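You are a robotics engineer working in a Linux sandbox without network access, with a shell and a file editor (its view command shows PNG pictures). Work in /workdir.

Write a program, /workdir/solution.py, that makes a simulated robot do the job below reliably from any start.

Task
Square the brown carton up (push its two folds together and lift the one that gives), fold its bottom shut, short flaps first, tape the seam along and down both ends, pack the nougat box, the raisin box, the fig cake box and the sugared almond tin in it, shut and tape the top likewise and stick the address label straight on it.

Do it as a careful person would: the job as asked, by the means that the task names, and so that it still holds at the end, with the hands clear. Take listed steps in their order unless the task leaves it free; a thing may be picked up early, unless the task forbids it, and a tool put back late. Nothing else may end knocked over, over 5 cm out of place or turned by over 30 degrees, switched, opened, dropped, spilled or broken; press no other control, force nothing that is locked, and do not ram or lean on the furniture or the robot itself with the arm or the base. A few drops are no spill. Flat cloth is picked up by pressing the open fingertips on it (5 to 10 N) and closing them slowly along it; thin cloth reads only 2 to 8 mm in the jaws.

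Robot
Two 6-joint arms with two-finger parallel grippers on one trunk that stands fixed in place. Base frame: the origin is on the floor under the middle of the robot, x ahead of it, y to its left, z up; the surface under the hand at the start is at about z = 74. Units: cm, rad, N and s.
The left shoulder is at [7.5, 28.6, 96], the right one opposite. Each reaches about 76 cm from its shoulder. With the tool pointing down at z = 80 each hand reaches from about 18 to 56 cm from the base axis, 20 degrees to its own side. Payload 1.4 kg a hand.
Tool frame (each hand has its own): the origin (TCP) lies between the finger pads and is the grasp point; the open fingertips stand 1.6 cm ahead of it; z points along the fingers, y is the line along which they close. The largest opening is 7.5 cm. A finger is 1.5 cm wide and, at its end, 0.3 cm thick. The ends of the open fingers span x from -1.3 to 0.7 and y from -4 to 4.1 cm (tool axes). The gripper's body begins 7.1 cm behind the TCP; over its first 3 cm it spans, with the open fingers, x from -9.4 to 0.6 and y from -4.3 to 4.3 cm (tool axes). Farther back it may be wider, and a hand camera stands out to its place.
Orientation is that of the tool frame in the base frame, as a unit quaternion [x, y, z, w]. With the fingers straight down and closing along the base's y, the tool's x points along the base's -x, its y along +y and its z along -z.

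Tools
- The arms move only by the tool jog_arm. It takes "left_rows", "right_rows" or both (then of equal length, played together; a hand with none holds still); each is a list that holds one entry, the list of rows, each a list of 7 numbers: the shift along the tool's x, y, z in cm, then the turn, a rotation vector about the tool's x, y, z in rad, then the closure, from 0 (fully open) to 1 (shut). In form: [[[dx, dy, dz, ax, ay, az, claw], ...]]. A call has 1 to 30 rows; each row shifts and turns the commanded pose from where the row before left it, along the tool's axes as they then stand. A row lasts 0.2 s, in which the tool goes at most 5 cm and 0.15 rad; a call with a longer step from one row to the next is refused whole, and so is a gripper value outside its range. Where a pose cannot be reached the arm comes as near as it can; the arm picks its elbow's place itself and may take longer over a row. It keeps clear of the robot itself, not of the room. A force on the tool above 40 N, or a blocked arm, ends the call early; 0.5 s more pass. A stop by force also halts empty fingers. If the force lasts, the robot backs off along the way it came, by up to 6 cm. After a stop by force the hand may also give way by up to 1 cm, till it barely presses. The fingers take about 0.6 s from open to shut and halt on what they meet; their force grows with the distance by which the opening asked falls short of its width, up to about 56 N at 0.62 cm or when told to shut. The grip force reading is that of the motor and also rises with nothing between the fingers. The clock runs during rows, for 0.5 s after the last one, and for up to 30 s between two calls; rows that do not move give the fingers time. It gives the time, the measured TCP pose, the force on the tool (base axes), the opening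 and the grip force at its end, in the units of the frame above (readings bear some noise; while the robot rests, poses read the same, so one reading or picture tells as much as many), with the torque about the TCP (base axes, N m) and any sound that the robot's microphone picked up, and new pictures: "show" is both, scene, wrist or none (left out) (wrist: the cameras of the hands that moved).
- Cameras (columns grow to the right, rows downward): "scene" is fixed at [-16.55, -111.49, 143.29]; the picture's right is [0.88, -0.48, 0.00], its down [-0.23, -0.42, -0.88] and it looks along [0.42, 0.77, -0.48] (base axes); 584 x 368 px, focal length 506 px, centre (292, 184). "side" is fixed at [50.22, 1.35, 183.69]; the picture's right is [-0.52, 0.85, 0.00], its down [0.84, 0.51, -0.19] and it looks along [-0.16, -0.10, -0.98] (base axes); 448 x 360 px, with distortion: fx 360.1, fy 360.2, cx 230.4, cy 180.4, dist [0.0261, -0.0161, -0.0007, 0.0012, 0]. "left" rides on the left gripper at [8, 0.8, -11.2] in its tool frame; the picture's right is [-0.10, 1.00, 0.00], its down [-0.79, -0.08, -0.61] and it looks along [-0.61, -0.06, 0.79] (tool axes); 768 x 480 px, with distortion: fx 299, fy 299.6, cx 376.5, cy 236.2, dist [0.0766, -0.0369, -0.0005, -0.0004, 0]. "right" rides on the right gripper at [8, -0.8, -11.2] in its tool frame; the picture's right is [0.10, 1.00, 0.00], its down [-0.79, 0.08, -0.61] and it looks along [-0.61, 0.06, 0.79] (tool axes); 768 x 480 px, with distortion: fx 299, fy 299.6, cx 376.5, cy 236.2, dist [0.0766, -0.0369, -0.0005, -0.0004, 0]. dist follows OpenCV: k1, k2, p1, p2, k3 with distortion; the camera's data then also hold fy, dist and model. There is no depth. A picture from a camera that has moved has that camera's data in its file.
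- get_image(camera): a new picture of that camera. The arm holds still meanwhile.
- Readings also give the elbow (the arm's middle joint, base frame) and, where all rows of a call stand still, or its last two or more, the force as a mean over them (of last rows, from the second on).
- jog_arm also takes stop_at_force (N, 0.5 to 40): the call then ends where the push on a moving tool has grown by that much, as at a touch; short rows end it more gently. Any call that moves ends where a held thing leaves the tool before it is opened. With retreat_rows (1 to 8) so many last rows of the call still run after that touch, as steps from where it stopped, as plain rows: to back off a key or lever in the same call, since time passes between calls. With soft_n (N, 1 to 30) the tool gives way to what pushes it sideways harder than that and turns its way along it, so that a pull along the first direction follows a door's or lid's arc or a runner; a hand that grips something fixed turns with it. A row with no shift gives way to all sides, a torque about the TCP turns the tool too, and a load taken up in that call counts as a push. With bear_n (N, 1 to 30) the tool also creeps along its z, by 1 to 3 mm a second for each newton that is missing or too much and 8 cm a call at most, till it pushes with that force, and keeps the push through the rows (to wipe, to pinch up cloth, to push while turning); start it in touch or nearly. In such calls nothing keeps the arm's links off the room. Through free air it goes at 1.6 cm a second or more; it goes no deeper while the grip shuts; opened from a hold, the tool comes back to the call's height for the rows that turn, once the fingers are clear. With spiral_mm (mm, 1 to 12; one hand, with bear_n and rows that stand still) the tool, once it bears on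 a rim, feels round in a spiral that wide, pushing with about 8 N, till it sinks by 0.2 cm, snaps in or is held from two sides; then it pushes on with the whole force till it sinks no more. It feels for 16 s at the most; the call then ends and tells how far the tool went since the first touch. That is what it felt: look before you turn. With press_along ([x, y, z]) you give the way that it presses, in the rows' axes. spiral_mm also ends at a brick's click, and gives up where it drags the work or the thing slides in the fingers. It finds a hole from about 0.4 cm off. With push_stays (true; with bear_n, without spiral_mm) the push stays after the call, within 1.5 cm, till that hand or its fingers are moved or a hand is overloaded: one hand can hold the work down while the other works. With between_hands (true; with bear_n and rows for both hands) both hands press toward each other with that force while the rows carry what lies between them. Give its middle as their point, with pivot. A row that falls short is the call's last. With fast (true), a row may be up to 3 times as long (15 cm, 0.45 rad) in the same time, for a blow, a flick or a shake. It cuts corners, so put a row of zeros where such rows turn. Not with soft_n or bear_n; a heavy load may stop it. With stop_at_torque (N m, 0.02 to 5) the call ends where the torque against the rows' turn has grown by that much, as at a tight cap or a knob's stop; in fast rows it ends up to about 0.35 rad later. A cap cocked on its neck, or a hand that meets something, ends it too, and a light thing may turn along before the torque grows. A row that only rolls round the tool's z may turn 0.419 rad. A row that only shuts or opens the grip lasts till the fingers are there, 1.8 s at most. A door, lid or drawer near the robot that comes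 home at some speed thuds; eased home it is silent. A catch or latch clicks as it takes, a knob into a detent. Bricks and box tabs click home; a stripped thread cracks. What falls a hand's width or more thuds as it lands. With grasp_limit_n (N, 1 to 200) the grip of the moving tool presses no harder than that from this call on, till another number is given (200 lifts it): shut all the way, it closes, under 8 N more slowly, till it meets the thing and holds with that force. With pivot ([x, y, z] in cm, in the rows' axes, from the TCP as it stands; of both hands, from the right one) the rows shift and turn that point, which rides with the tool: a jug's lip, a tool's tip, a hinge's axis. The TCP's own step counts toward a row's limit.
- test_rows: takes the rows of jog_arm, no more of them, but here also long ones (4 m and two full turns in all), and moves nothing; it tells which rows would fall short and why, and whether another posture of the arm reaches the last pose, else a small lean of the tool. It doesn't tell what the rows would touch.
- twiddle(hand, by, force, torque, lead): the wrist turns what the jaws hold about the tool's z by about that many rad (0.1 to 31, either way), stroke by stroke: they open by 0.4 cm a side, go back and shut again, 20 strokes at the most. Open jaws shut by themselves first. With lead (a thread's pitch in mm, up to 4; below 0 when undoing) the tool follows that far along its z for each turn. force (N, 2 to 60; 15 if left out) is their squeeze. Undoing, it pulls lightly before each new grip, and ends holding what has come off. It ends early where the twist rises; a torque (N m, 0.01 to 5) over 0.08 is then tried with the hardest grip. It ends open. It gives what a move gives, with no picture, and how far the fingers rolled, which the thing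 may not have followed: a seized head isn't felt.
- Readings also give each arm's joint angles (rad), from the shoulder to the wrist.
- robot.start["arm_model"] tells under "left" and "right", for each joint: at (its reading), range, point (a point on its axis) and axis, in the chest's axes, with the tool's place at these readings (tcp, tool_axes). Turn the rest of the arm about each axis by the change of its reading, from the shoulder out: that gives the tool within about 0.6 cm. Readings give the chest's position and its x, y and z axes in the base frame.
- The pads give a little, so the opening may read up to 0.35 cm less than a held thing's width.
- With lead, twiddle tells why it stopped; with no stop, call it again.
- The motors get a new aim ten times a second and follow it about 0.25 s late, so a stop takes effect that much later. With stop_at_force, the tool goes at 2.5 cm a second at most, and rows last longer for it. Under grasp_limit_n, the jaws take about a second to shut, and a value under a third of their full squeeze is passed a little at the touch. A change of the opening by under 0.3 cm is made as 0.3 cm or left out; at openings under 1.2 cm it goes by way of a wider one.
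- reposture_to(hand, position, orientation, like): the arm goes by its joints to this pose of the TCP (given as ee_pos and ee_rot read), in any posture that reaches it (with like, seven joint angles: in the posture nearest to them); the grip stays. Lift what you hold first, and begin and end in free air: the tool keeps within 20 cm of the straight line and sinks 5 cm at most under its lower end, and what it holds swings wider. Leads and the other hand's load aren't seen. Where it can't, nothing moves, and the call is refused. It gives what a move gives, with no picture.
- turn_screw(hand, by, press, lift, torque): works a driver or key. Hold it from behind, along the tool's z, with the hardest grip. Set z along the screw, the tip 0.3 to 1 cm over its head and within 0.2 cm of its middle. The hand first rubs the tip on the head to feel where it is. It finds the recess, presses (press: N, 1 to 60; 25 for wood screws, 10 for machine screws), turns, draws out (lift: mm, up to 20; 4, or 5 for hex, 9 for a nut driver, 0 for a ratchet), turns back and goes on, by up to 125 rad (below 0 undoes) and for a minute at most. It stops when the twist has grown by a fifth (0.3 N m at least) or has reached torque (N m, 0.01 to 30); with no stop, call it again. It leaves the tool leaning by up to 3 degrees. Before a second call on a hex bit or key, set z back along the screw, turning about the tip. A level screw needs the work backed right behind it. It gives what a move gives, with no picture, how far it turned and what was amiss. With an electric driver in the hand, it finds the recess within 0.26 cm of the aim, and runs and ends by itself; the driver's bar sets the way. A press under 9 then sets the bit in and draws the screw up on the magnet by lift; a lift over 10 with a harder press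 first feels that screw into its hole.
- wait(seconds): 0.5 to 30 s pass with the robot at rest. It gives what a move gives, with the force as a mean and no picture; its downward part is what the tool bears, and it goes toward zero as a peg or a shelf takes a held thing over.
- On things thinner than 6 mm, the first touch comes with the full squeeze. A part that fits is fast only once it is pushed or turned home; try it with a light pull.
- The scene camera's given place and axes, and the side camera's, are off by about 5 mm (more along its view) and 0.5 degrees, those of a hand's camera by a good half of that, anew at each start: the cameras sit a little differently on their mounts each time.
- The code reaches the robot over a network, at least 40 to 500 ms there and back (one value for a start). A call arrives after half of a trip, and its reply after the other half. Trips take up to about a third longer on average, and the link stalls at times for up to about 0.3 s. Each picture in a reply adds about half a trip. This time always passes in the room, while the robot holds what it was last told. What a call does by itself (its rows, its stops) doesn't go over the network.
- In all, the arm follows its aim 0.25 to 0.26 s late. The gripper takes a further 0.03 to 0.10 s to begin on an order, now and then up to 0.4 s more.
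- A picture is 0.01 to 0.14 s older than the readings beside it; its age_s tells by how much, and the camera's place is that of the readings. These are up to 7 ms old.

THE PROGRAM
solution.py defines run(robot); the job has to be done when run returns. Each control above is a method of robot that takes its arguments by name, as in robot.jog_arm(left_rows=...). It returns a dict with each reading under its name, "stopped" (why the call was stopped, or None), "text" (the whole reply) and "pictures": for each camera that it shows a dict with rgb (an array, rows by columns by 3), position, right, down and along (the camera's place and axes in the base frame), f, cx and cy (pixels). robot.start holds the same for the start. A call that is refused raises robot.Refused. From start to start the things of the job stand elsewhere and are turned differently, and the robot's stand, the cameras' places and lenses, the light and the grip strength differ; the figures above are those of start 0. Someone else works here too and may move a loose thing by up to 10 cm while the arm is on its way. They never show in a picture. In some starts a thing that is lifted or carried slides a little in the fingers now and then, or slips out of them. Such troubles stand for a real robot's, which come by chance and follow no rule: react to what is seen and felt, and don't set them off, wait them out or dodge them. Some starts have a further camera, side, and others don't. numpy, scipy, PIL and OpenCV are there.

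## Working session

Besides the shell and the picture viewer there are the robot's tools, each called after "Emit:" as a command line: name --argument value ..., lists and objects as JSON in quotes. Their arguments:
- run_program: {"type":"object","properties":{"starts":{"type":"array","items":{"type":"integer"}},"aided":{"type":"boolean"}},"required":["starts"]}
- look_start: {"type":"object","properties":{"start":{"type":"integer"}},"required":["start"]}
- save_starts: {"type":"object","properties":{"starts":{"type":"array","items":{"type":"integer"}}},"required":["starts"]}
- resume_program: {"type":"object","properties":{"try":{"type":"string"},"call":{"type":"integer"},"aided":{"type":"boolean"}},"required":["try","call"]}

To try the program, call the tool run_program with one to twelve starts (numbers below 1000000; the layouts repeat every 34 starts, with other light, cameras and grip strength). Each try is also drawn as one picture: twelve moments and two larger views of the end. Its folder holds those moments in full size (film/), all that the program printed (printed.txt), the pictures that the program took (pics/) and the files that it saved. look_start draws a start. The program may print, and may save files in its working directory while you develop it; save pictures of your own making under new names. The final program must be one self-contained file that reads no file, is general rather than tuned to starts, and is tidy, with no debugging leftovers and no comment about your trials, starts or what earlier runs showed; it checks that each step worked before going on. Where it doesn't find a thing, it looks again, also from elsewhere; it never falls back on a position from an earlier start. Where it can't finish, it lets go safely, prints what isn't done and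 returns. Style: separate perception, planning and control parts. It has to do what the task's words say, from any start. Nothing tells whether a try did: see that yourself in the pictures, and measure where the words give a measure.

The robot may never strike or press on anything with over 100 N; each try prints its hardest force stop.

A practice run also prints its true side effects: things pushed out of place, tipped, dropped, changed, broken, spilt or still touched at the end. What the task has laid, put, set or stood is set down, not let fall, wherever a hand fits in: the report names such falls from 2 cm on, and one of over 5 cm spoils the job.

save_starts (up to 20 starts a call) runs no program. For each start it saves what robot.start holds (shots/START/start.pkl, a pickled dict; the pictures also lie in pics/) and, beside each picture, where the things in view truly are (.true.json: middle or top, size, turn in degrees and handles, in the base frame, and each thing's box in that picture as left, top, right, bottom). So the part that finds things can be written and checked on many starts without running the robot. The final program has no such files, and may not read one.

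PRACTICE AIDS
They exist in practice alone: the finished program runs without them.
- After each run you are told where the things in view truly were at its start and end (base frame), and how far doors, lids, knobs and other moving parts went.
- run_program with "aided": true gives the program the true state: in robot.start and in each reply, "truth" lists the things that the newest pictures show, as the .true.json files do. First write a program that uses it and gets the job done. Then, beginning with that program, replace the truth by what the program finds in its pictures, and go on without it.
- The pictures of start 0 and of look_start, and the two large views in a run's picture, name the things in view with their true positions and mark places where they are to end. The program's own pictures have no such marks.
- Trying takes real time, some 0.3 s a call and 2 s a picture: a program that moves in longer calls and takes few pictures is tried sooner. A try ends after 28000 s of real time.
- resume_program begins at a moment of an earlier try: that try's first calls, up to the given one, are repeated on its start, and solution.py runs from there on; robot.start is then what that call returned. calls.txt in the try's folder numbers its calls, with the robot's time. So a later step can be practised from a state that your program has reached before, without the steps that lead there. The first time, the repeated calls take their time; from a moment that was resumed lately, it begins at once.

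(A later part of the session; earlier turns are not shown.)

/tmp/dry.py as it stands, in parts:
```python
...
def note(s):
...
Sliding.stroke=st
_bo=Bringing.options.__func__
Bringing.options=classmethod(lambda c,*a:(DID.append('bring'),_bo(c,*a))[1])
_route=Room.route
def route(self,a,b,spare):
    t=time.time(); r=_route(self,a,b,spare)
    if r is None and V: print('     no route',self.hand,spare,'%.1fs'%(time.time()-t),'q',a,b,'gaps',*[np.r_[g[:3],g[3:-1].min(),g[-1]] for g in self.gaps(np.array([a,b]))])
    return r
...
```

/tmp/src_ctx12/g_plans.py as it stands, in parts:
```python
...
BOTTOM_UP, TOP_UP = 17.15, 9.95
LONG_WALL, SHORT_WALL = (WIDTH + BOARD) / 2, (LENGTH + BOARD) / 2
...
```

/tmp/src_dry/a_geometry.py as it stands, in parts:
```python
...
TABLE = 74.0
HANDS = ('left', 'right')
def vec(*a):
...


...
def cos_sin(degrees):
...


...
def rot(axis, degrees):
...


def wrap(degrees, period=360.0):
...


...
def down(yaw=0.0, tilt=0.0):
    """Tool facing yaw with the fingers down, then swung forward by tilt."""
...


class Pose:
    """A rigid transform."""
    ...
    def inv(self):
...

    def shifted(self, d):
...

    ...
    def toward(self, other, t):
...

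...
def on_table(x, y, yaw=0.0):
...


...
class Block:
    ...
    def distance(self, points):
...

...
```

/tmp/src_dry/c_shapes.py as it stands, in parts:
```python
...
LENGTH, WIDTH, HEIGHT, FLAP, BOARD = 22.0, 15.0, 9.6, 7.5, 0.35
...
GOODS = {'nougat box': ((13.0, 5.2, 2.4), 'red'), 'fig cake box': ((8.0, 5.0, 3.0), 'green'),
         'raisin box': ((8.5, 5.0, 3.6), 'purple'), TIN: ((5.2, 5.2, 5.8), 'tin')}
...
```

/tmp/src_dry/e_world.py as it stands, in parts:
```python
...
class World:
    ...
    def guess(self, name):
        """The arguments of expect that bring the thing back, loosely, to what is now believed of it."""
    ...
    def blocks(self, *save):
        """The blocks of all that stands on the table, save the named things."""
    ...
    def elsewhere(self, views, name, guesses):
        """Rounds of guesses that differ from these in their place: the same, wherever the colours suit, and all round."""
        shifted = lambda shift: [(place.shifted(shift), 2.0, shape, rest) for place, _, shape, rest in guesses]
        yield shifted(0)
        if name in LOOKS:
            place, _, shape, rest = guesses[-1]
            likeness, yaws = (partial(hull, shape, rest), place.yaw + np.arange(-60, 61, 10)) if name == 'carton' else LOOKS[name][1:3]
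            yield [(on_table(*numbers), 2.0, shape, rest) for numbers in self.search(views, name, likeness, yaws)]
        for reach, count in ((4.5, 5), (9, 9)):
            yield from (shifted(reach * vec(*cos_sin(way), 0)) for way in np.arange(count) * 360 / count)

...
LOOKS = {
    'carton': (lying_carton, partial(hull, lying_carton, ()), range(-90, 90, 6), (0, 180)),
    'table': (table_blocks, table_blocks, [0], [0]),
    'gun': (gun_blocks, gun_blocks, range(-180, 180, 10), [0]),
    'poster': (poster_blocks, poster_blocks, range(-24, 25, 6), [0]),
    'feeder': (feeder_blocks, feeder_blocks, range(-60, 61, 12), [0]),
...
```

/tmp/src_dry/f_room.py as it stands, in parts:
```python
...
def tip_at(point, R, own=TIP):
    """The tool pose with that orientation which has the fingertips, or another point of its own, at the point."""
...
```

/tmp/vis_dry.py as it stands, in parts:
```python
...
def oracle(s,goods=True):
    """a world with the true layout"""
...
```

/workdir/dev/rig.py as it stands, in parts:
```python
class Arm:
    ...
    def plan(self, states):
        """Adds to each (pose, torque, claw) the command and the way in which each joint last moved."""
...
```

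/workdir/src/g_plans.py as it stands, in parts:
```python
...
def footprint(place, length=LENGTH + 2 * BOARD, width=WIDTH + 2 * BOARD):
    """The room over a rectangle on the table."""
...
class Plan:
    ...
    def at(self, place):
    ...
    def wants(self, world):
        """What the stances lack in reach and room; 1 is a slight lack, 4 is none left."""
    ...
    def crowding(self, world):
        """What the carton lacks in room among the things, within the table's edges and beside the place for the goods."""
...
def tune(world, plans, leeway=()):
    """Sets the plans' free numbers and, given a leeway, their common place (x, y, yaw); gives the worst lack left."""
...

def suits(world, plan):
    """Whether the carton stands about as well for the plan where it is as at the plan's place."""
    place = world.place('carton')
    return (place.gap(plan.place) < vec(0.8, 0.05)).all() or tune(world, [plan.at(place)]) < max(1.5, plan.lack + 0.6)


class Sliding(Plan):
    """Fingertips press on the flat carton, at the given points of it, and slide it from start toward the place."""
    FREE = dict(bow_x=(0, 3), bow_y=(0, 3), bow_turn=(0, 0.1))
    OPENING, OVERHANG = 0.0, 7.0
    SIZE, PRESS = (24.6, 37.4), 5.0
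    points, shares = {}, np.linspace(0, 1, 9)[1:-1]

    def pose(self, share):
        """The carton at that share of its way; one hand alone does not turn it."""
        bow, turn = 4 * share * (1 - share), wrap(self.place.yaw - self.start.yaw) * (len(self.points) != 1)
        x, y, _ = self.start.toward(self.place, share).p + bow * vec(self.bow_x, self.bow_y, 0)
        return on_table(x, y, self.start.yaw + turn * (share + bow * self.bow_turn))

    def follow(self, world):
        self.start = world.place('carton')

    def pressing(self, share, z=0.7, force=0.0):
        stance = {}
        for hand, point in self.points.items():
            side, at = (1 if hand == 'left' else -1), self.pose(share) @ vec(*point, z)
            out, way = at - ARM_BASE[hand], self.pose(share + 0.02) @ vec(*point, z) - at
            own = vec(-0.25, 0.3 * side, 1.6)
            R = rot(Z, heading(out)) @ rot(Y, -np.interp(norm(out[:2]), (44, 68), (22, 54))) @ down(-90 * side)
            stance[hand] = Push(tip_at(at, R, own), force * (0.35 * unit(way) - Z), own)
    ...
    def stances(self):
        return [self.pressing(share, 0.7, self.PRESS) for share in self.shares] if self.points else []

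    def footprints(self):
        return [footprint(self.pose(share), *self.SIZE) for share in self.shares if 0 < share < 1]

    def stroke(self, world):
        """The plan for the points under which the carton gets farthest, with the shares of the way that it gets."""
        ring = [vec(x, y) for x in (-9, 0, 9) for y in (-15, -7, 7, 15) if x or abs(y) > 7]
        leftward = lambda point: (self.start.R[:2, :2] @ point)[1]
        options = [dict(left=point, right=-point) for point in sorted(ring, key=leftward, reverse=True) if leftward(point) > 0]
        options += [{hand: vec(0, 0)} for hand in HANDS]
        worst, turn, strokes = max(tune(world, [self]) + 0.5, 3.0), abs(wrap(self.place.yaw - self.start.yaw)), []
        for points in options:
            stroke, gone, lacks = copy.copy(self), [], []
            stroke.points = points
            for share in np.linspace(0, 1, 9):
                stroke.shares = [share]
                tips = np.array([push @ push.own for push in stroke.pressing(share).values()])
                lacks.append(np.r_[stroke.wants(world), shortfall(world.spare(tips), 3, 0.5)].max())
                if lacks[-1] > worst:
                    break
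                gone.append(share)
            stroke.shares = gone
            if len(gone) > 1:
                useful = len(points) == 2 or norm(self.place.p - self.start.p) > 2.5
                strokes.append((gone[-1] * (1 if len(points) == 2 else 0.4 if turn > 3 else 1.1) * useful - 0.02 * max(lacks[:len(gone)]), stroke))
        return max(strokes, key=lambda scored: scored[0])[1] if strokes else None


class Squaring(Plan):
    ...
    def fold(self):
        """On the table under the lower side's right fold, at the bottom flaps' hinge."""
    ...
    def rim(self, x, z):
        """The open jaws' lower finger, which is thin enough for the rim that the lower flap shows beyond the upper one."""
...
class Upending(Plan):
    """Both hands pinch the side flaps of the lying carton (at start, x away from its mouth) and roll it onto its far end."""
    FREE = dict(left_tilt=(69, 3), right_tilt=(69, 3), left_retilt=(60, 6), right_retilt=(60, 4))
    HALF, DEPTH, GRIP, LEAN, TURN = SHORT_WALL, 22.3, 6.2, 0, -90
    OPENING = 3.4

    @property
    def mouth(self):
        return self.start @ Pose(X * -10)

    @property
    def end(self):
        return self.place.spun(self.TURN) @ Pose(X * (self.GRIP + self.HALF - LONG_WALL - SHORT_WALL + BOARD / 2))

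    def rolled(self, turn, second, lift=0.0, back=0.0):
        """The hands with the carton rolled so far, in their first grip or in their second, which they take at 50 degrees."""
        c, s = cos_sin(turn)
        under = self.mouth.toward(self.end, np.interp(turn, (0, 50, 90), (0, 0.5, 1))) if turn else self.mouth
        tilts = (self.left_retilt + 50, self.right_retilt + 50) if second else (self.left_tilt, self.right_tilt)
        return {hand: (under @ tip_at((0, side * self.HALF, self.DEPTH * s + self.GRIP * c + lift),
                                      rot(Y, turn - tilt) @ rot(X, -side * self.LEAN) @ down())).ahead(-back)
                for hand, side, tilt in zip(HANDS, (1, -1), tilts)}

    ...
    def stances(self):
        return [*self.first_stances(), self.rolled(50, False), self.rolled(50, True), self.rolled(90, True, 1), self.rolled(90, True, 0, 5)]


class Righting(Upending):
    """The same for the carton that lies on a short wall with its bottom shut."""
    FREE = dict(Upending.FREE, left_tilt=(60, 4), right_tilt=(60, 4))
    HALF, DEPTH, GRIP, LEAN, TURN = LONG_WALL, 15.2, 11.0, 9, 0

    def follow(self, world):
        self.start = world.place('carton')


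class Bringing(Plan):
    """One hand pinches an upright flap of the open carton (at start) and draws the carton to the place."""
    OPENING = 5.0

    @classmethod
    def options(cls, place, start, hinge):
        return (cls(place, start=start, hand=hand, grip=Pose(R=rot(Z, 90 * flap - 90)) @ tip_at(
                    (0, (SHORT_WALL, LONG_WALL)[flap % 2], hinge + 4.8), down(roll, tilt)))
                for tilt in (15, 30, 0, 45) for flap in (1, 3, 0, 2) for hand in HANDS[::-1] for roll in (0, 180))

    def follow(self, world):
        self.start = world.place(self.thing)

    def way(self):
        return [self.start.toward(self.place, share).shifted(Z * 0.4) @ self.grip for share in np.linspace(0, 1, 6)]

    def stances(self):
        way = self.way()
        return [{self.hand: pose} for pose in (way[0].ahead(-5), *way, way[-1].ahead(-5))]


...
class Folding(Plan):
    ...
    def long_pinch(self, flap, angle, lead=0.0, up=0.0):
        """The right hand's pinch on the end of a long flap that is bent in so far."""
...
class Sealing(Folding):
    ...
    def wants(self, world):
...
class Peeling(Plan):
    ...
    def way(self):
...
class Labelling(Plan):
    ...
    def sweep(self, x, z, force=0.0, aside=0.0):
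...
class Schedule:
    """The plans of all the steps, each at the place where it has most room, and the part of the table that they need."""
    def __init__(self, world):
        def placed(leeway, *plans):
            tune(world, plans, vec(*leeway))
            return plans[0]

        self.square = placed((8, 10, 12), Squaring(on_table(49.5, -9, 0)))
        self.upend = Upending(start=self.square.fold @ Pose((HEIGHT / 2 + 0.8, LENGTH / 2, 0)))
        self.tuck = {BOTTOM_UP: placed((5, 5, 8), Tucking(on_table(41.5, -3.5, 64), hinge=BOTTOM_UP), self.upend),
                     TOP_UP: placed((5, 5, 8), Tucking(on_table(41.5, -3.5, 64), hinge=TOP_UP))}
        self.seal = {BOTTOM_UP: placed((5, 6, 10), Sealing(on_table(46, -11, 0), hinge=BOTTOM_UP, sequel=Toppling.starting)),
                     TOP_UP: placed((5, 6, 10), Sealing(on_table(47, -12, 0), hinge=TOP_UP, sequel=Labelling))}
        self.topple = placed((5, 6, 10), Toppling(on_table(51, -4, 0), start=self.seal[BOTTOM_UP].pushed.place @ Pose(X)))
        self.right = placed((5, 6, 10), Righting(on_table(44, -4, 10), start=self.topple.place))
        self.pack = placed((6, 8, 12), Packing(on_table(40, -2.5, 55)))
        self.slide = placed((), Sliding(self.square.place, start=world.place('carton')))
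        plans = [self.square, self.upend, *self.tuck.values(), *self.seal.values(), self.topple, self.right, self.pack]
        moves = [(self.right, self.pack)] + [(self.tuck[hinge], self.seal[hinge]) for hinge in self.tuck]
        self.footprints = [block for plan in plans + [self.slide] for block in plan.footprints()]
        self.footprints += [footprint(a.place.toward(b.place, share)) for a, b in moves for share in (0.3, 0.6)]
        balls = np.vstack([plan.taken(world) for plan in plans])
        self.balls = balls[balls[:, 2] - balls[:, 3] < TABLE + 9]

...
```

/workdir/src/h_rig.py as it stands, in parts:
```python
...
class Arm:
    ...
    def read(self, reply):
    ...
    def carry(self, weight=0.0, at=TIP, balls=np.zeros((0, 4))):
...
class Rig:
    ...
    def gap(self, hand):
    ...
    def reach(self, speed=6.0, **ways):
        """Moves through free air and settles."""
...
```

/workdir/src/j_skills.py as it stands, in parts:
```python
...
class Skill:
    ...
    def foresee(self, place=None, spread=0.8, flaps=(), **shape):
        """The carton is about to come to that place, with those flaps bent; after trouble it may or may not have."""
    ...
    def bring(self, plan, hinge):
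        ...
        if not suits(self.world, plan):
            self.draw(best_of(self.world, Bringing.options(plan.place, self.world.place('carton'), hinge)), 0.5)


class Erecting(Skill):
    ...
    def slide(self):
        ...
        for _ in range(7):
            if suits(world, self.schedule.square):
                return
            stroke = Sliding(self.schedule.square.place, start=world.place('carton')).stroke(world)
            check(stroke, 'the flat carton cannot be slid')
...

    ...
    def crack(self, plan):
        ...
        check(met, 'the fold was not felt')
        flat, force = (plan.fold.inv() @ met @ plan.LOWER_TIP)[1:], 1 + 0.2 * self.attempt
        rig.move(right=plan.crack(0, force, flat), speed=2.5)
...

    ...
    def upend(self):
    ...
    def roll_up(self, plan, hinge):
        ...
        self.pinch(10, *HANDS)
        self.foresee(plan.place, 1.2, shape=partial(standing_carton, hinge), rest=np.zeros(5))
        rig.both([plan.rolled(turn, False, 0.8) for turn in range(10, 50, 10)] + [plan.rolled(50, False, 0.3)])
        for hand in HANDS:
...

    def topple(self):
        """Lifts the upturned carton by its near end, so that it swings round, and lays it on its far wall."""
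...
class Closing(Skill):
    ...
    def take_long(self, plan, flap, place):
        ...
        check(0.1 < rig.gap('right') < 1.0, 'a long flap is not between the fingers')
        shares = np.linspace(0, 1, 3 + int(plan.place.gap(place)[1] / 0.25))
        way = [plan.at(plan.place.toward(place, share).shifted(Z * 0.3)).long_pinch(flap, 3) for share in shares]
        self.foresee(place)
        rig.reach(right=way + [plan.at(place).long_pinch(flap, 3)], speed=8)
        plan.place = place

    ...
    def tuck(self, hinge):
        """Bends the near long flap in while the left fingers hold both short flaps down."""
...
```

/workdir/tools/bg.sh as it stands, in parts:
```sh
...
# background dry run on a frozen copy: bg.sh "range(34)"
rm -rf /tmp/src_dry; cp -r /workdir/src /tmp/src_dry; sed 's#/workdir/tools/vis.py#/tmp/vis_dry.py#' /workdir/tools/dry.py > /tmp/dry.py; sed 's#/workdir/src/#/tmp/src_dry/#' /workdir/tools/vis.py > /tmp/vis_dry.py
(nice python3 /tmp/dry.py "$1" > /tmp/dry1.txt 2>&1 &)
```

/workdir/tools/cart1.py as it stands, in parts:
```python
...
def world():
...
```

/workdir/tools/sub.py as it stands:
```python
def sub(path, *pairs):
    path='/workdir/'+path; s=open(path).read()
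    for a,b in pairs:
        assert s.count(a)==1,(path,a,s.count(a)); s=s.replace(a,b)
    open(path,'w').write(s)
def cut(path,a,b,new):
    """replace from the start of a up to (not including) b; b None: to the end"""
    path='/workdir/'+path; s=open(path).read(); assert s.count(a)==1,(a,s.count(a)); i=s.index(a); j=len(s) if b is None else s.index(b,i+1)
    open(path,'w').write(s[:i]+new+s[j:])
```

```bash
cd /workdir; cat tools/crack.py; python3 tools/crack.py 114 126 160 | cut -c1-170; echo; python3 tools/crack.py 114 250 273 | cut -c1-170
```

```text
exec(open('/workdir/tools/vis.py').read())
d=rundir(*sys.argv[1].split('_')); L=log_of(d); np.set_printoptions(precision=2)
for r in L:
    if int(sys.argv[2])<=r['call']<=int(sys.argv[3]) and r['name']!='get_image' and 'crack' in r['where']:
        T=truth_of(r); st=true_state(T); o=''
        if st: M=st[0]; F=on_table(*M.p[:2],heading(M.R[:,2])); o=' c%s y%.1f sh%.0f'%(M.p[:2],F.yaw,st[1])
        for h,own in (('left',Squaring.LOWER_TIP),('right',Squaring.RIGHT_TIP)):
            if h+'_rows' in r['args']:
                t=tool_of(r,h); t=t.nudged(hand_slope(h,t)@r['flaws'][h]); o=' %s%s F%s'%(h[0],F.inv()@(t@own),np.round(r[h+'_contact_force']).astype(int))+o
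        print(r['call'],o.replace('[ ','[').replace('  ',' '))
126  l[-12.25 15.42  1.01] F[-1 2 0] c[47.98 -36.43] y-35.6 sh88
127  l[-12.02 15.33  0.96] F[-1 2 1] c[47.99 -36.44] y-35.7 sh88
128  l[-12.  15.23  0.92] F[-1 2 1] c[48.05 -36.45] y-36.2 sh88
129  l[-12.  15.01  0.99] F[-2 2 1] c[48.19 -36.47] y-36.9 sh88
130  l[-12.17 14.51  0.39] F[-3 3 12] c[48.32 -36.64] y-38.3 sh88
131  r[-8.39 -18.05  2.85] F[0 0 0] c[48.32 -36.64] y-38.3 sh88
132  r[-8.31 -18.06  2.76] F[0 -1 0] c[48.32 -36.65] y-38.4 sh88
133  r[-8.49 -18.08  2.48] F[0 0 0] c[48.32 -36.65] y-38.4 sh88
134  r[-8.55 -18.1  2.21] F[-1 0 0] c[48.32 -36.65] y-38.4 sh88
135  r[-8.59 -18.08  1.83] F[-1 1 0] c[48.32 -36.65] y-38.4 sh88
136  r[-8.61 -18.11  1.54] F[0 0 1] c[48.32 -36.65] y-38.4 sh88
137  r[-8.65 -18.09  1.49] F[-2 1 3] c[48.32 -36.65] y-38.4 sh88
138  r[-8.63 -18.13  1.47] F[-2 2 4] c[48.32 -36.65] y-38.4 sh88
139  r[-7.93 -18.17  1.88] F[0 1 0] c[48.32 -36.65] y-38.4 sh88
140  r[-8.04 -18.   1.7 ] F[-1 -1 1] c[48.32 -36.65] y-38.4 sh88
141  r[-8.05 -17.77  1.71] F[-1 0 0] c[48.32 -36.65] y-38.4 sh88
142  r[-8.21 -17.46  1.57] F[0 0 0] c[48.32 -36.64] y-38.3 sh88
143  r[-8.13 -17.18  1.78] F[0 -1 0] c[48.32 -36.64] y-38.3 sh88
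144  r[-8.17 -16.9  1.8 ] F[0 0 -1] c[48.32 -36.64] y-38.3 sh88
145  r[-8.11 -16.62  1.79] F[1 0 -1] c[48.32 -36.64] y-38.3 sh88
146  r[-8.16 -16.32  1.81] F[0 0 -1] c[48.32 -36.64] y-38.3 sh88
147  r[-8.2 -15.97  1.76] F[1 -1 0] c[48.32 -36.64] y-38.3 sh88
148  r[-8.23 -15.59  1.75] F[1 -1 -1] c[48.32 -36.64] y-38.3 sh88
149  r[-8.22 -15.45  1.79] F[0 -2 -1] c[48.32 -36.65] y-38.3 sh88
150  r[-8.21 -15.42  1.74] F[0 -2 -1] c[48.32 -36.65] y-38.3 sh88
151  r[-8.18 -15.37  1.66] F[2 -2 -1] c[48.32 -36.65] y-38.3 sh88
152  r[-8.22 -15.43  2.07] F[-1 -2 0] c[48.39 -36.64] y-38.3 sh87
153  r[-8.77 -11.04 13.16] F[1 -1 -1] c[48.46 -36.64] y-38.3 sh88
154  r[-8.96 -7.35 15.9 ] F[1 -1 0] c[48.46 -36.64] y-38.3 sh88
155  r[-8.36 -17.31  8.55] F[0 1 0] c[48.46 -36.64] y-38.3 sh88
156  l[-17.45 14.58  2.55] F[0 -1 0] c[48.44 -36.6 ] y-38.0 sh88

250  r[-8.92 -17.71  1.59] F[0 1 0] c[48.18 -36.61] y-38.9 sh88
251  r[-8.88 -17.7  1.34] F[-1 0 0] c[48.18 -36.62] y-38.9 sh88
252  r[-8.88 -17.74  1.32] F[0 0 4] c[48.18 -36.62] y-38.9 sh88
253  r[-8.88 -17.69  1.3 ] F[-2 0 6] c[48.18 -36.62] y-38.9 sh88
254  r[-8.4 -17.7  2.04] F[-1 0 1] c[48.18 -36.62] y-38.9 sh88
255  r[-8.9 -17.4  1.35] F[-1 0 1] c[48.18 -36.62] y-38.9 sh88
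256  r[-8.96 -17.11  1.39] F[-1 1 0] c[48.18 -36.62] y-38.9 sh88
257  r[-9.04 -16.78  1.39] F[0 -2 0] c[48.18 -36.62] y-38.9 sh88
258  r[-8.94 -16.42  1.62] F[0 0 0] c[48.18 -36.62] y-38.9 sh88
259  r[-8.86 -16.17  1.79] F[1 -2 0] c[48.18 -36.62] y-38.9 sh88
260  r[-8.91 -15.93  1.75] F[1 -1 0] c[48.19 -36.63] y-38.9 sh88
261  r[-8.77 -15.66  1.72] F[0 -2 -1] c[48.19 -36.63] y-38.9 sh88
262  r[-8.66 -15.41  1.6 ] F[0 -3 0] c[48.19 -36.63] y-38.9 sh88
263  r[-8.66 -15.37  1.53] F[0 -2 -1] c[48.19 -36.63] y-38.9 sh88
264  r[-8.66 -15.32  1.47] F[-1 -3 0] c[48.19 -36.63] y-38.9 sh88
265  r[-8.66 -15.27  1.43] F[0 -3 0] c[48.19 -36.63] y-38.9 sh88
266  r[-8.68 -15.28  1.76] F[-3 -1 -1] c[48.24 -36.63] y-39.0 sh87
267  r[-8.78 -13.73 12.26] F[-1 -1 -2] c[49.71 -35.03] y-38.6 sh47
268  r[-8.9 -13.16 14.33] F[-3 -7 -2] c[51.67 -34.1 ] y-36.3 sh49
269  r[-9.26 -18.28  8.43] F[-1 1 0] c[49.45 -35.85] y-38.9 sh79
270  l[-18.15 13.77  2.33] F[1 -2 -1] c[49.45 -35.85] y-38.8 sh79
```

```bash
cd /workdir; python3 - <<'E'
exec(open('tools/sub.py').read())
sub('src/g_plans.py',
('''    FREE = dict(left_tilt=(69, 3), right_tilt=(69, 3), left_retilt=(60, 6), right_retilt=(60, 4))
    HALF, DEPTH, GRIP, LEAN, TURN = SHORT_WALL, 22.3, 6.2, 0, -90
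''','''    FREE = dict(left_tilt=(69, 3), right_tilt=(69, 3), left_retilt=(60, 6), right_retilt=(60, 4), bow_x=(0, 3), bow_y=(0, 3))
    HALF, DEPTH, GRIP, LEAN, TURN = SHORT_WALL, 22.3, 6.2, 0, -90
'''),
('''    def rolled(self, turn, second, lift=0.0, back=0.0):
        """The hands with the carton rolled so far, in their first grip or in their second, which they take at 50 degrees."""
        c, s = cos_sin(turn)
        under = self.mouth.toward(self.end, np.interp(turn, (0, 50, 90), (0, 0.5, 1))) if turn else self.mouth
''','''    def under(self, turn):
        """On the table between the hands, with the carton rolled so far."""
        share = np.interp(turn, (0, 50, 90), (0, 0.5, 1))
        return self.mouth.toward(self.end, share).shifted(4 * share * (1 - share) * vec(self.bow_x, self.bow_y, 0)) if turn else self.mouth

    def rolled(self, turn, second, lift=0.0, back=0.0):
        """The hands with the carton rolled so far, in their first grip or in their second, which they take at 50 degrees."""
        (c, s), under = cos_sin(turn), self.under(turn)
'''),
('''self.rolled(90, True, 1), self.rolled(90, True, 0, 5)]
''','''self.rolled(90, True, 1), self.rolled(90, True, 0, 5)]

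    def footprints(self):
        """Also the room of what is low of the carton on its way."""
        swept = []
        for turn in (20, 35, 50, 60, 70, 80):
            c, s = cos_sin(turn)
            edge, before, beyond = self.DEPTH * c - self.GRIP * s, min(7 * c / s, 12), min(7 * s / c, 2 * (LONG_WALL + SHORT_WALL - self.HALF) * s)
            swept.append(footprint(self.under(turn) @ Pose(X * (edge + (beyond - before) / 2)), before + beyond, 2 * self.HALF + BOARD))
        return [footprint(self.place), *swept]
'''))
E
cat > tools/sweep.py <<'E'
# sweep.py "range(34)": lacks of the schedule and the room of the carton's carries
__name__='x'
exec(open('/workdir/tools/plan1.py').read())
for s in eval(sys.argv[1]):
    W=oracle(s); t0=time.time(); S=Schedule(W)
    low=rim(W.blocks('carton',*GOODS)); low=low[low[:,2]<TABLE+9]
    room=lambda a,b:min(footprint(a.toward(b,t)).distance(low).min() for t in np.linspace(0,1,9))
    P=dict(sq=S.square,tB=S.tuck[BOTTOM_UP],sB=S.seal[BOTTOM_UP],to=S.topple,ri=S.right,pk=S.pack,tT=S.tuck[TOP_UP],sT=S.seal[TOP_UP])
    print(s,' '.join('%s%.1f'%(k,p.lack) for k,p in P.items()),'| up %.1f bow %.0f %.0f'%(S.upend.wants(W).max(),S.upend.bow_x,S.upend.bow_y),'| carry',
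      ' '.join('%.1f'%room(P[a].place,P[b].place) for a,b in (('tB','sB'),('ri','pk'),('pk','tT'),('tT','sT'))),'%.1f'%room(S.topple.start,S.topple.place),'%.0fs'%(time.time()-t0),flush=True)
E
(python3 tools/sweep.py "range(0,34,2)" > /tmp/s0.txt 2>&1 &); timeout 570 python3 tools/sweep.py "range(1,34,2)" > /tmp/s1.txt 2>&1; sort -n /tmp/s0.txt /tmp/s1.txt
```

```text
0 sq1.0 tB0.6 sB0.2 to0.6 ri0.0 pk0.0 tT0.3 sT2.2 | up 0.6 bow -1 0 | carry 2.4 0.0 2.3 0.6 2.4 16s
1 sq0.1 tB0.1 sB0.2 to0.1 ri0.0 pk0.0 tT0.0 sT1.8 | up 0.1 bow 0 0 | carry 4.6 1.9 4.5 4.5 2.4 12s
2 sq1.0 tB2.0 sB0.2 to0.4 ri0.2 pk0.1 tT0.3 sT1.8 | up 1.0 bow -2 2 | carry 0.0 -1.7 2.2 -2.8 2.4 24s
3 sq1.2 tB0.8 sB0.4 to2.9 ri0.0 pk0.0 tT0.0 sT2.5 | up 0.8 bow -1 0 | carry 3.1 0.7 2.9 2.0 1.8 15s
4 sq0.0 tB0.0 sB0.2 to0.1 ri0.0 pk0.0 tT0.0 sT1.8 | up 0.0 bow 0 0 | carry 13.5 10.4 12.5 13.4 9.1 11s
5 sq0.1 tB0.1 sB0.2 to0.1 ri0.0 pk0.0 tT0.1 sT2.0 | up 0.1 bow 0 0 | carry 2.4 0.2 2.3 1.7 3.2 13s
6 sq2.5 tB0.8 sB0.2 to1.9 ri0.0 pk0.0 tT0.0 sT1.7 | up 0.8 bow -0 -0 | carry 4.7 2.9 4.2 4.2 1.6 14s
7 sq1.4 tB2.0 sB1.4 to0.3 ri0.3 pk10.1 tT1.8 sT1.8 | up 2.0 bow -6 4 | carry 0.2 -1.7 -1.6 0.1 2.2 25s
8 sq0.0 tB0.0 sB0.2 to0.1 ri0.0 pk0.0 tT0.0 sT1.8 | up 0.0 bow 0 0 | carry 12.1 9.2 11.9 11.9 7.7 13s
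9 sq0.0 tB0.0 sB0.2 to0.1 ri0.0 pk0.0 tT0.0 sT1.7 | up 0.0 bow 0 0 | carry 12.6 10.6 12.3 12.6 7.1 12s
10 sq1.9 tB1.0 sB0.5 to3.8 ri0.0 pk0.0 tT0.0 sT2.7 | up 1.0 bow -2 1 | carry 2.5 0.6 2.4 2.4 2.4 23s
11 sq0.5 tB0.6 sB1.1 to0.1 ri0.1 pk2.4 tT0.2 sT1.8 | up 0.3 bow -0 0 | carry 2.3 0.4 1.3 2.3 2.7 21s
12 sq0.1 tB0.1 sB0.2 to0.1 ri0.0 pk0.0 tT0.0 sT2.0 | up 0.1 bow 0 0 | carry 8.5 2.4 2.4 8.1 6.1 13s
13 sq0.0 tB0.0 sB0.2 to0.1 ri0.0 pk0.0 tT0.0 sT2.0 | up 0.0 bow 0 0 | carry 9.4 6.2 8.3 9.3 6.4 13s
14 sq0.1 tB0.7 sB1.6 to0.2 ri0.1 pk0.3 tT0.4 sT1.8 | up 0.5 bow -2 1 | carry 2.2 0.3 2.2 1.0 2.3 23s
15 sq0.1 tB0.1 sB0.2 to0.2 ri0.1 pk0.0 tT0.0 sT1.8 | up 0.1 bow -0 0 | carry 3.7 2.7 2.7 3.5 3.0 15s
16 sq2.1 tB1.8 sB0.3 to0.3 ri0.1 pk0.1 tT0.3 sT1.9 | up 1.8 bow -2 2 | carry 0.0 -0.0 2.3 -3.1 2.3 28s
17 sq0.1 tB0.1 sB0.2 to0.1 ri0.0 pk0.0 tT0.0 sT2.1 | up 0.1 bow 0 0 | carry 6.5 4.5 5.9 6.5 2.8 14s
18 sq0.1 tB0.9 sB1.3 to0.2 ri0.1 pk0.2 tT0.3 sT1.8 | up 0.7 bow -2 -2 | carry 2.1 0.4 2.2 1.0 2.3 24s
19 sq2.0 tB1.6 sB0.2 to0.5 ri0.2 pk0.0 tT0.1 sT2.1 | up 1.6 bow -3 -2 | carry 1.0 0.8 2.3 -0.6 2.1 29s
20 sq4.9 tB3.5 sB0.8 to0.1 ri0.0 pk0.0 tT0.0 sT3.5 | up 3.5 bow -4 2 | carry 4.2 2.4 8.5 1.4 2.0 25s
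21 sq0.0 tB0.0 sB0.2 to0.1 ri0.0 pk0.0 tT0.0 sT1.9 | up 0.0 bow 0 0 | carry 12.3 9.8 11.8 12.0 7.7 11s
22 sq0.0 tB0.0 sB0.2 to0.1 ri0.0 pk0.0 tT0.0 sT1.8 | up 0.0 bow 0 0 | carry 12.1 9.2 11.9 11.9 7.8 13s
23 sq1.6 tB1.6 sB0.8 to0.9 ri0.1 pk0.0 tT0.0 sT1.8 | up 1.6 bow -6 -2 | carry 1.0 0.4 2.4 -1.4 1.9 33s
24 sq0.5 tB0.3 sB1.2 to0.2 ri0.1 pk0.2 tT0.1 sT1.8 | up 0.3 bow -1 -0 | carry 2.4 1.1 1.8 2.5 2.6 24s
25 sq0.1 tB0.0 sB0.2 to0.1 ri0.0 pk0.0 tT0.0 sT1.8 | up 0.0 bow 0 0 | carry 7.6 4.8 7.5 7.5 7.0 12s
26 sq2.9 tB0.0 sB0.2 to0.2 ri0.0 pk0.0 tT0.0 sT2.1 | up 0.0 bow 0 0 | carry 3.2 0.8 2.9 2.1 3.4 13s
27 sq0.3 tB0.3 sB0.2 to0.3 ri0.0 pk0.1 tT0.0 sT1.8 | up 0.3 bow -3 0 | carry 3.5 2.3 2.4 2.2 2.2 19s
29 sq1.2 tB0.8 sB0.6 to3.0 ri0.1 pk0.0 tT0.2 sT3.0 | up 0.8 bow -0 -0 | carry 2.5 2.4 1.9 2.3 1.6 20s
31 sq0.2 tB0.2 sB0.2 to0.1 ri0.0 pk0.0 tT0.0 sT2.2 | up 0.2 bow 0 0 | carry 6.1 3.3 5.9 4.9 2.4 11s
33 sq0.8 tB0.0 sB0.2 to0.1 ri0.0 pk0.0 tT0.0 sT1.9 | up 0.0 bow 0 0 | carry 5.5 2.9 5.4 5.4 2.7 11s
```

```bash
cd /workdir; sed -i "s/('right',Squaring.RIGHT_TIP)/('right',Squaring.LOWER_TIP)/; s/(t@own)/(t@own)-Z*0/" tools/crack.py; python3 tools/crack.py 112 95 140 | tail -22| cut -c1-170; echo;  grep -E 'mark [23] |see carton' runs/113_start58/trace.txt | head -9 | cut -c1-150; python3 tools/crack.py 113 100 175 | tail -12| cut -c1-170; echo; python3 tools/crack.py 114 112 130 | cut -c1-170;  python3 tools/crack.py 114 137 139; python3 tools/crack.py 114 150 155 | cut -c1-170; echo;  python3 tools/crack.py 114 240 247;python3 tools/crack.py 114 252 253; python3 tools/crack.py 114 264 270 | cut -c1-170
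```

```text
114  r[-8.67 -20.54  0.97] F[0 0 0] c[53.75 -16.64] y-1.0 sh88
115  r[-8.61 -20.56  0.76] F[1 0 0] c[53.75 -16.64] y-1.0 sh88
116  r[-8.56 -20.56  0.47] F[0 0 1] c[53.75 -16.64] y-1.0 sh88
117  r[-8.69 -20.42  0.19] F[0 0 1] c[53.75 -16.64] y-1.0 sh88
118  r[-8.69 -20.42  0.17] F[0 -1 3] c[53.75 -16.64] y-1.0 sh88
119  r[-8.69 -20.42  0.16] F[0 -1 2] c[53.75 -16.64] y-1.0 sh88
120  r[-8.38 -20.48  0.71] F[0 0 0] c[53.75 -16.64] y-1.0 sh88
121  r[-8.79 -20.22  0.35] F[-1 -1 0] c[53.75 -16.64] y-1.0 sh88
122  r[-8.83 -19.91  0.25] F[2 -2 0] c[53.75 -16.64] y-1.0 sh88
123  r[-8.77 -19.52  0.53] F[1 -1 0] c[53.75 -16.64] y-1.0 sh88
124  r[-8.8 -19.37  0.55] F[1 0 -1] c[53.75 -16.64] y-1.0 sh88
125  r[-8.83 -18.93  0.47] F[1 -2 0] c[53.75 -16.64] y-1.0 sh88
126  r[-8.91 -18.63  0.41] F[1 0 0] c[53.75 -16.65] y-1.0 sh88
127  r[-8.88 -18.41  0.46] F[2 -2 -2] c[53.75 -16.65] y-1.0 sh88
128  r[-8.88 -18.38  0.44] F[1 -2 -1] c[53.75 -16.65] y-1.0 sh88
129  r[-8.89 -18.38  0.43] F[1 -2 -1] c[53.75 -16.64] y-1.0 sh88
130  r[-8.89 -18.32  0.46] F[1 -3 -1] c[53.78 -16.64] y-0.9 sh88
131  r[-9.05 -18.27  0.54] F[-2 -3 0] c[53.81 -16.6 ] y-0.8 sh88
132  r[-9.04 -16.46 10.44] F[1 -4 0] c[54.06 -14.65] y-0.3 sh50
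133  r[-9.07 -15.75 12.27] F[3 -9 -1] c[54.74 -13.35] y2.0 sh45
134  r[-10.6 -20.31  6.88] F[-2 1 0] c[54.68 -15.64] y1.5 sh77
135  l[-17.74 15.   2.13] F[0 -1 -2] c[54.68 -15.64] y1.6 sh77

#85 == mark 2 sim 159 real 228
#91 see carton lrss [53.9 -28.6 -1.5] -> [53.9 -28.7 -1.3] 117 0.82 TRUE [53.9 -28.6 74.6] z-axis -1/0 sh 88 T[nan 0 -0 nan] B[0 0 -0 0] 0s
#106 see carton lrss [55 -22.9 -8.1] -> [55.3 -23.7 -8.2] 126 0.82 TRUE [55.3 -23.7 74.6] z-axis -8/0 sh 88 T[nan 0 -0 nan] B[0 0 -0 -0] 0s
#112 see carton lrss [55.3 -23.7 -8.2] -> [55.2 -23.7 -8.1] 139 0.80 TRUE [55.3 -23.7 74.6] z-axis -8/0 sh 88 T[nan 0 -0 nan] B[0 0 -0 -0] 0s
#167 see carton lrss [55.2 -23.7 -8.1 65 ] -> [55.9 -24.1 -9.8 76.7] 109 0.73 TRUE [56 -24 76] z-axis -10/-0 sh 77 T[nan 0 -0 0] B[0 -0 1 -0] 0s
#181 see carton lrss [55.9 -24.1 -9.8 76.7] -> [56.1 -23.4 -9 2.2] 113 0.74 TRUE [57.5 -16.5 81.8] z-axis -9/-0 sh 1 T[nan nan -0 0] B[0 -0 1 -0] 1s
#182 == mark 3 sim 304 real 435
#189 see carton lrss [56.1 -23.4 -9 2.2] -> [56.1 -23.5 -8.9 1.6] 239 0.81 TRUE [57.5 -16.5 81.9] z-axis -9/-0 sh 1 T[0 nan -0 nan] B[0 -0 1 -0] 0s
#212 see carton lrss [45.8 -0.8 68.4 0 0 0 0 0 ] -> [45.3 -0.6 66.2 3.5 0 -0.1 0.2 -1.5] 130 0.77 TRUE [45.7 -0.8 86.4] yaw 66 sh 2 up[0 -0 0 -0] low[
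150  r[-8.12 -18.63  0.23] F[1 -1 0] c[55.67 -24.31] y-10.4 sh88
151  r[-8.11 -18.29  0.28] F[2 -1 0] c[55.68 -24.31] y-10.5 sh88
152  r[-8.16 -17.86  0.29] F[1 -2 0] c[55.68 -24.31] y-10.5 sh88
153  r[-8.16 -17.77  0.3 ] F[2 -1 0] c[55.68 -24.31] y-10.5 sh88
154  r[-8.15 -17.71  0.3 ] F[0 -2 0] c[55.68 -24.31] y-10.5 sh88
155  r[-8.16 -17.69  0.29] F[0 -3 0] c[55.68 -24.31] y-10.5 sh88
156  r[-8.16 -17.67  0.27] F[1 -3 0] c[55.68 -24.31] y-10.5 sh88
157  r[-8.28 -17.63  0.45] F[0 -2 0] c[55.69 -24.29] y-10.4 sh87
158  r[-8.24 -15.69 10.24] F[-1 -2 -3] c[56.1 -22.25] y-10.4 sh46
159  r[-8.47 -15.02 12.29] F[2 -8 -1] c[57.08 -21.33] y-7.2 sh48
160  r[-8.98 -19.63  6.75] F[-1 1 0] c[55.96 -23.99] y-10.1 sh77
161  l[-17.74 15.73  1.87] F[1 -2 0] c[55.96 -24. ] y-10.0 sh77

112  r[-8.49 -21.32  2.47] F[0 1 1] l[-13.77 15.32  2.37] F[-1 0 1] c[47.98 -36.43] y-35.6 sh88
113  r[-8.41 -20.77  1.44] F[1 0 1] l[-12.87 15.   2.2 ] F[-1 1 1] c[47.98 -36.44] y-35.6 sh88
114  l[-12.98 15.09  1.68] F[0 -1 1] c[47.98 -36.44] y-35.6 sh88
115  l[-13.53 15.37  0.97] F[0 0 1] c[47.98 -36.44] y-35.6 sh88
116  l[-13.63 15.37  0.69] F[-1 0 0] c[47.98 -36.44] y-35.6 sh88
117  l[-13.69 15.34  0.48] F[-2 3 1] c[47.98 -36.44] y-35.6 sh88
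118  l[-13.48 15.31  0.45] F[-2 1 2] c[47.98 -36.44] y-35.6 sh88
119  l[-13.34 15.29  0.42] F[-3 4 3] c[47.98 -36.44] y-35.6 sh88
120  l[-13.29 15.26  0.43] F[-3 4 4] c[47.98 -36.44] y-35.6 sh88
121  l[-13.16 15.21  0.41] F[-3 4 5] c[47.98 -36.44] y-35.6 sh88
122  l[-13.62 15.34  0.64] F[-2 1 0] c[47.98 -36.44] y-35.6 sh88
123  l[-13.13 15.21  0.84] F[-1 0 0] c[47.98 -36.44] y-35.6 sh88
124  l[-12.93 15.35  0.95] F[-1 1 1] c[47.98 -36.44] y-35.6 sh88
125  l[-12.54 15.35  0.93] F[0 1 2] c[47.98 -36.43] y-35.6 sh88
126  l[-12.25 15.42  1.01] F[-1 2 0] c[47.98 -36.43] y-35.6 sh88
127  l[-12.02 15.33  0.96] F[-1 2 1] c[47.99 -36.44] y-35.7 sh88
128  l[-12.  15.23  0.92] F[-1 2 1] c[48.05 -36.45] y-36.2 sh88
129  l[-12.  15.01  0.99] F[-2 2 1] c[48.19 -36.47] y-36.9 sh88
130  l[-12.17 14.51  0.39] F[-3 3 12] c[48.32 -36.64] y-38.3 sh88
137  r[-8.55 -21.12 -0.15] F[-2 1 3] c[48.32 -36.65] y-38.4 sh88
138  r[-8.55 -21.16 -0.17] F[-2 2 4] c[48.32 -36.65] y-38.4 sh88
139  r[-7.8 -21.21  0.26] F[0 1 0] c[48.32 -36.65] y-38.4 sh88
150  r[-8.09 -18.48  0.16] F[0 -2 -1] c[48.32 -36.65] y-38.3 sh88
151  r[-8.08 -18.45  0.12] F[2 -2 -1] c[48.32 -36.65] y-38.3 sh88
152  r[-8.1 -18.46  0.43] F[-1 -2 0] c[48.39 -36.64] y-38.3 sh87
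153  r[-8.65 -13.54 10.78] F[1 -1 -1] c[48.46 -36.64] y-38.3 sh88
154  r[-8.88 -9.69 13.36] F[1 -1 0] c[48.46 -36.64] y-38.3 sh88
155  r[-8.24 -20.09  6.51] F[0 1 0] c[48.46 -36.64] y-38.3 sh88

240  l[-13.07 15.26  0.83] F[-1 1 2] c[48.08 -36.37] y-37.9 sh88
241  l[-12.77 15.25  0.82] F[-1 1 1] c[48.08 -36.37] y-37.9 sh88
242  l[-12.49 15.21  0.94] F[-2 2 1] c[48.08 -36.37] y-37.9 sh88
243  l[-12.13 15.09  0.82] F[-2 2 1] c[48.08 -36.37] y-37.9 sh88
244  l[-12.2  14.79  0.27] F[-3 2 12] c[48.18 -36.61] y-38.9 sh88
245  r[-8.65 -20.81  1.2 ] F[0 0 0] c[48.18 -36.61] y-38.9 sh88
246  r[-8.66 -20.78  0.99] F[0 -2 0] c[48.18 -36.61] y-38.9 sh88
247  r[-8.68 -20.75  0.71] F[-1 0 0] c[48.18 -36.61] y-38.9 sh88
252  r[-8.85 -20.78 -0.32] F[0 0 4] c[48.18 -36.62] y-38.9 sh88
253  r[-8.85 -20.73 -0.34] F[-2 0 6] c[48.18 -36.62] y-38.9 sh88
264  r[-8.64 -18.39 -0.1 ] F[-1 -3 0] c[48.19 -36.63] y-38.9 sh88
265  r[-8.65 -18.36 -0.1 ] F[0 -3 0] c[48.19 -36.63] y-38.9 sh88
266  r[-8.63 -18.32  0.13] F[-3 -1 -1] c[48.24 -36.63] y-39.0 sh87
267  r[-8.73 -16.33  9.99] F[-1 -1 -2] c[49.71 -35.03] y-38.6 sh47
268  r[-8.87 -15.76 12.06] F[-3 -7 -2] c[51.67 -34.1 ] y-36.3 sh49
269  r[-9.24 -21.06  6.38] F[-1 1 0] c[49.45 -35.85] y-38.9 sh79
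270  l[-18.15 13.77  2.33] F[1 -2 -1] c[49.45 -35.85] y-38.8 sh79
```

```bash
cd /workdir; python3 - <<'E'
exec(open('tools/sub.py').read())
sub('src/g_plans.py',
('''class Sliding(Plan):
    """Fingertips press on the flat carton, at the given points of it, and slide it from start toward the place."""
    FREE = dict(bow_x=(0, 3), bow_y=(0, 3), bow_turn=(0, 0.1))
    OPENING, OVERHANG = 0.0, 7.0
    SIZE, PRESS = (24.6, 37.4), 5.0
    points, shares = {}, np.linspace(0, 1, 9)[1:-1]

    def pose(self, share):
        """The carton at that share of its way; one hand alone does not turn it."""
        bow, turn = 4 * share * (1 - share), wrap(self.place.yaw - self.start.yaw) * (len(self.points) != 1)
        x, y, _ = self.start.toward(self.place, share).p + bow * vec(self.bow_x, self.bow_y, 0)
        return on_table(x, y, self.start.yaw + turn * (share + bow * self.bow_turn))

    def follow(self, world):
        self.start = world.place('carton')
''','''class Moving(Plan):
    """A thing goes over the table from start to the place, in a bow where it needs one."""
    FREE = dict(bow_x=(0, 3), bow_y=(0, 3), bow_turn=(0, 0.1))
    SIZE = LENGTH + 2 * BOARD, WIDTH + 2 * BOARD
    shares, turning = np.linspace(0, 1, 9)[1:-1], True

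    def pose(self, share):
        """The thing at that share of its way."""
        bow, turn = 4 * share * (1 - share), wrap(self.place.yaw - self.start.yaw) * self.turning
        x, y, _ = self.start.toward(self.place, share).p + bow * vec(self.bow_x, self.bow_y, 0)
        return on_table(x, y, self.start.yaw + turn * (share + bow * self.bow_turn))

    def follow(self, world):
        self.start = world.place(self.thing)

    def footprints(self):
        return [footprint(self.pose(share), *self.SIZE) for share in self.shares if 0 < share < 1]


class Sliding(Moving):
    """Fingertips press on the flat carton, at the given points of it, and slide it; one hand alone does not turn it."""
    OPENING, OVERHANG = 0.0, 7.0
    SIZE, PRESS = (24.6, 37.4), 5.0
    points = {}
'''),
('''        return [self.pressing(share, 0.7, self.PRESS) for share in self.shares] if self.points else []

    def footprints(self):
        return [footprint(self.pose(share), *self.SIZE) for share in self.shares if 0 < share < 1]
''','''        return [self.pressing(share, 0.7, self.PRESS) for share in self.shares] if self.points else []
'''),
("            stroke.points = points\n","            stroke.points, stroke.turning = points, len(points) == 2\n"),
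('''class Bringing(Plan):
    """One hand pinches an upright flap of the open carton (at start) and draws the carton to the place."""
    OPENING = 5.0

    @classmethod
    def options(cls, place, start, hinge):
        return (cls(place, start=start, hand=hand, grip=Pose(R=rot(Z, 90 * flap - 90)) @ tip_at(
                    (0, (SHORT_WALL, LONG_WALL)[flap % 2], hinge + 4.8), down(roll, tilt)))
                for tilt in (15, 30, 0, 45) for flap in (1, 3, 0, 2) for hand in HANDS[::-1] for roll in (0, 180))

    def follow(self, world):
        self.start = world.place(self.thing)

    def way(self):
        return [self.start.toward(self.place, share).shifted(Z * 0.4) @ self.grip for share in np.linspace(0, 1, 6)]
''','''class Bringing(Moving):
    """One hand pinches a flap of the open carton and draws the carton along."""
    OPENING = 5.0

    @classmethod
    def options(cls, world, place, hinge):
        course = Moving(place, start=world.place('carton'))
        tune(world, [course])
        return (cls(**vars(course), hand=hand, grip=Pose(R=rot(Z, 90 * flap - 90)) @ tip_at(
                    (0, (SHORT_WALL, LONG_WALL)[flap % 2], hinge + 4.8), down(roll, tilt)))
                for tilt in (15, 30, 0, 45) for flap in (1, 3, 0, 2) for hand in HANDS[::-1] for roll in (0, 180))

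    def way(self):
        return [self.pose(share).shifted(Z * 0.35) @ self.grip for share in np.linspace(0, 1, 8)]
'''),
('''        moves = [(self.right, self.pack)] + [(self.tuck[hinge], self.seal[hinge]) for hinge in self.tuck]
        self.footprints = [block for plan in plans + [self.slide] for block in plan.footprints()]
        self.footprints += [footprint(a.place.toward(b.place, share)) for a, b in moves for share in (0.3, 0.6)]
''','''        moves = [(self.right, self.pack), (self.pack, self.tuck[TOP_UP])] + [(self.tuck[hinge], self.seal[hinge]) for hinge in self.tuck]
        moves = [placed((), Moving(b.place, start=a.place, shares=(0.25, 0.5, 0.75))) for a, b in moves]
        self.footprints = [block for plan in plans + moves + [self.slide] for block in plan.footprints()]
'''))
sub('src/j_skills.py',
("Bringing.options(plan.place, self.world.place('carton'), hinge)","Bringing.options(self.world, plan.place, hinge)"),
('''        shares = np.linspace(0, 1, 3 + int(plan.place.gap(place)[1] / 0.25))
        way = [plan.at(plan.place.toward(place, share).shifted(Z * 0.3)).long_pinch(flap, 3) for share in shares]
        self.foresee(place)
        rig.reach(right=way + [plan.at(place).long_pinch(flap, 3)], speed=8)
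''','''        carry = Bringing(place, start=plan.place, hand='right', grip=plan.place.inv() @ plan.long_pinch(flap, 3))
        tune(self.world, [carry])
        self.foresee(place)
        rig.reach(right=carry.way() + [place @ carry.grip], speed=8)
'''),
('''            if suits(world, self.schedule.square):
                return
''','''            if suits(world, self.schedule.square, (1.8, 0.06)):
                return
'''),
("flat, force = (plan.fold.inv() @ met @ plan.LOWER_TIP)[1:], 1 + 0.2 * self.attempt","flat, force = (plan.fold.inv() @ met @ plan.LOWER_TIP)[1:] - (0, 0.1), 1.15 + 0.15 * self.attempt"),
('''        self.foresee(plan.place, 1.2, shape=partial(standing_carton, hinge), rest=np.zeros(5))
''','''        self.foresee(plan.end @ Pose(X * -4) @ plan.mouth.inv() @ world.place('carton'))
        self.foresee(plan.place, 1.2, shape=partial(standing_carton, hinge), rest=np.zeros(5))
'''))
sub('src/g_plans.py',
('''def suits(world, plan):''','''def suits(world, plan, near=(0.8, 0.05)):'''),
("(place.gap(plan.place) < vec(0.8, 0.05)).all()","(place.gap(plan.place) < vec(*near)).all()"))
sub('src/e_world.py',
('''        if name in LOOKS:
            place, _, shape, rest = guesses[-1]
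''','''        for place, _, shape, rest in {guess[2]: guess for guess in guesses if name in LOOKS}.values():
'''))
sub('tools/dry.py',
("_bo=Bringing.options.__func__","_bo=Bringing.options.__func__\n_way=Bringing.way\ndef way(self):\n    if sys._getframe(1).f_code.co_name!='stances' and self.thing=='carton' and self.crowding(job.world).max()>2: note('carry %s:%.0f'%(sys._getframe(1).f_code.co_name,self.crowding(job.world).max()))\n    return _way(self)\nBringing.way=way"))
E
grep -n "def elsewhere" -A14 src/e_world.py; sort -n /tmp/s0.txt | tail -3; (timeout 500 python3 tools/dry.py "[2,16,0,19]" > /tmp/d24.txt 2>&1 &) ; timeout 500 python3 tools/dry.py "[23,20,14,10]"; sleep 10; cat /tmp/d24.txt
```

```text
204:    def elsewhere(self, views, name, guesses):
205-        """Rounds of guesses that differ from these in their place: the same, wherever the colours suit, and all round."""
206-        shifted = lambda shift: [(place.shifted(shift), 2.0, shape, rest) for place, _, shape, rest in guesses]
207-        yield shifted(0)
208-        for place, _, shape, rest in {guess[2]: guess for guess in guesses if name in LOOKS}.values():
209-            likeness, yaws = (partial(hull, shape, rest), place.yaw + np.arange(-60, 61, 10)) if name == 'carton' else LOOKS[name][1:3]
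210-            yield [(on_table(*numbers), 2.0, shape, rest) for numbers in self.search(views, name, likeness, yaws)]
211-        for reach, count in ((4.5, 5), (9, 9)):
212-            yield from (shifted(reach * vec(*cos_sin(way), 0)) for way in np.arange(count) * 360 / count)
213-
214-    def update(self, views, name, guesses=()):
215-        """Fits a thing as expected, or as in one of the guesses (arguments of expect), and elsewhere if it does not
216-        show well so; what the hands that look hold is fitted with it. Gives the fit if the thing shows."""
217-        held = [thing for thing, (hand, _) in self.held.items() if hand in [view.name for view in views]]
218-        for thing in held:
28 sq0.3 tB0.5 sB1.3 to0.5 ri0.3 pk0.2 tT0.1 sT1.8 | up 0.4 bow -5 -1 | carry 2.1 -0.0 2.4 1.5 3.7 22s
30 sq0.2 tB0.2 sB0.2 to0.3 ri0.0 pk0.0 tT0.0 sT1.8 | up 0.2 bow -0 0 | carry 5.8 4.7 4.7 5.2 2.8 12s
32 sq0.0 tB0.1 sB1.1 to0.1 ri0.1 pk0.1 tT0.1 sT1.8 | up 0.1 bow 0 0 | carry 14.4 12.7 13.1 16.0 14.2 21s
23 sim 1156 calls 475 pics 207 cpu 70 fig(31,31) rai(31,22) sug(40,31) slidelr1.0 draw2/8!0 bring bring | take337 l thing:0.1
20 sim 1180 calls 485 pics 207 cpu 72 fig(27,45) nou(31,37) rai(42,45) sug(35,28) slidelr1.0 bring bring | crack153 l trunk:-0.8; approach81<roll_up r trunk:-0.5
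14 sim 1170 calls 489 pics 210 cpu 63 fig(41,36) nou(50,32)!2 rai(41,22) sug(50,20) slidelr1.0 draw2/8!0 bring rai(41,32) | carry draw:3; carry take_long:3
10 sim 1139 calls 469 pics 204 cpu 64 nou(33,41) sug(45,41) slidelr1.0 bring rai(36,30) bring | 
2 sim 1160 calls 479 pics 207 cpu 60 fig(30,31) nou(43,31) rai(48,20) sug(29,22) slidelr1.0 bring bring | carry draw:4
16 sim 1169 calls 480 pics 207 cpu 68 fig(31,30) nou(44,30) rai(27,18) sug(47,17)!2 slidelr1.0 bring bring | 
0 sim 1117 calls 456 pics 199 cpu 48 sug(28,40) slidel1.0 bring fig(38,30) bring | take fig lack:4; take331 l trunk:-0.5; take332 l trunk:-0.5; take333 l trunk:-0.3; take337 l trunk:-0.3
19 sim 1163 calls 479 pics 207 cpu 64 fig(31,32) nou(44,32) rai(31,23) sug(30,13) slidelr1.0 bring bring | 
```

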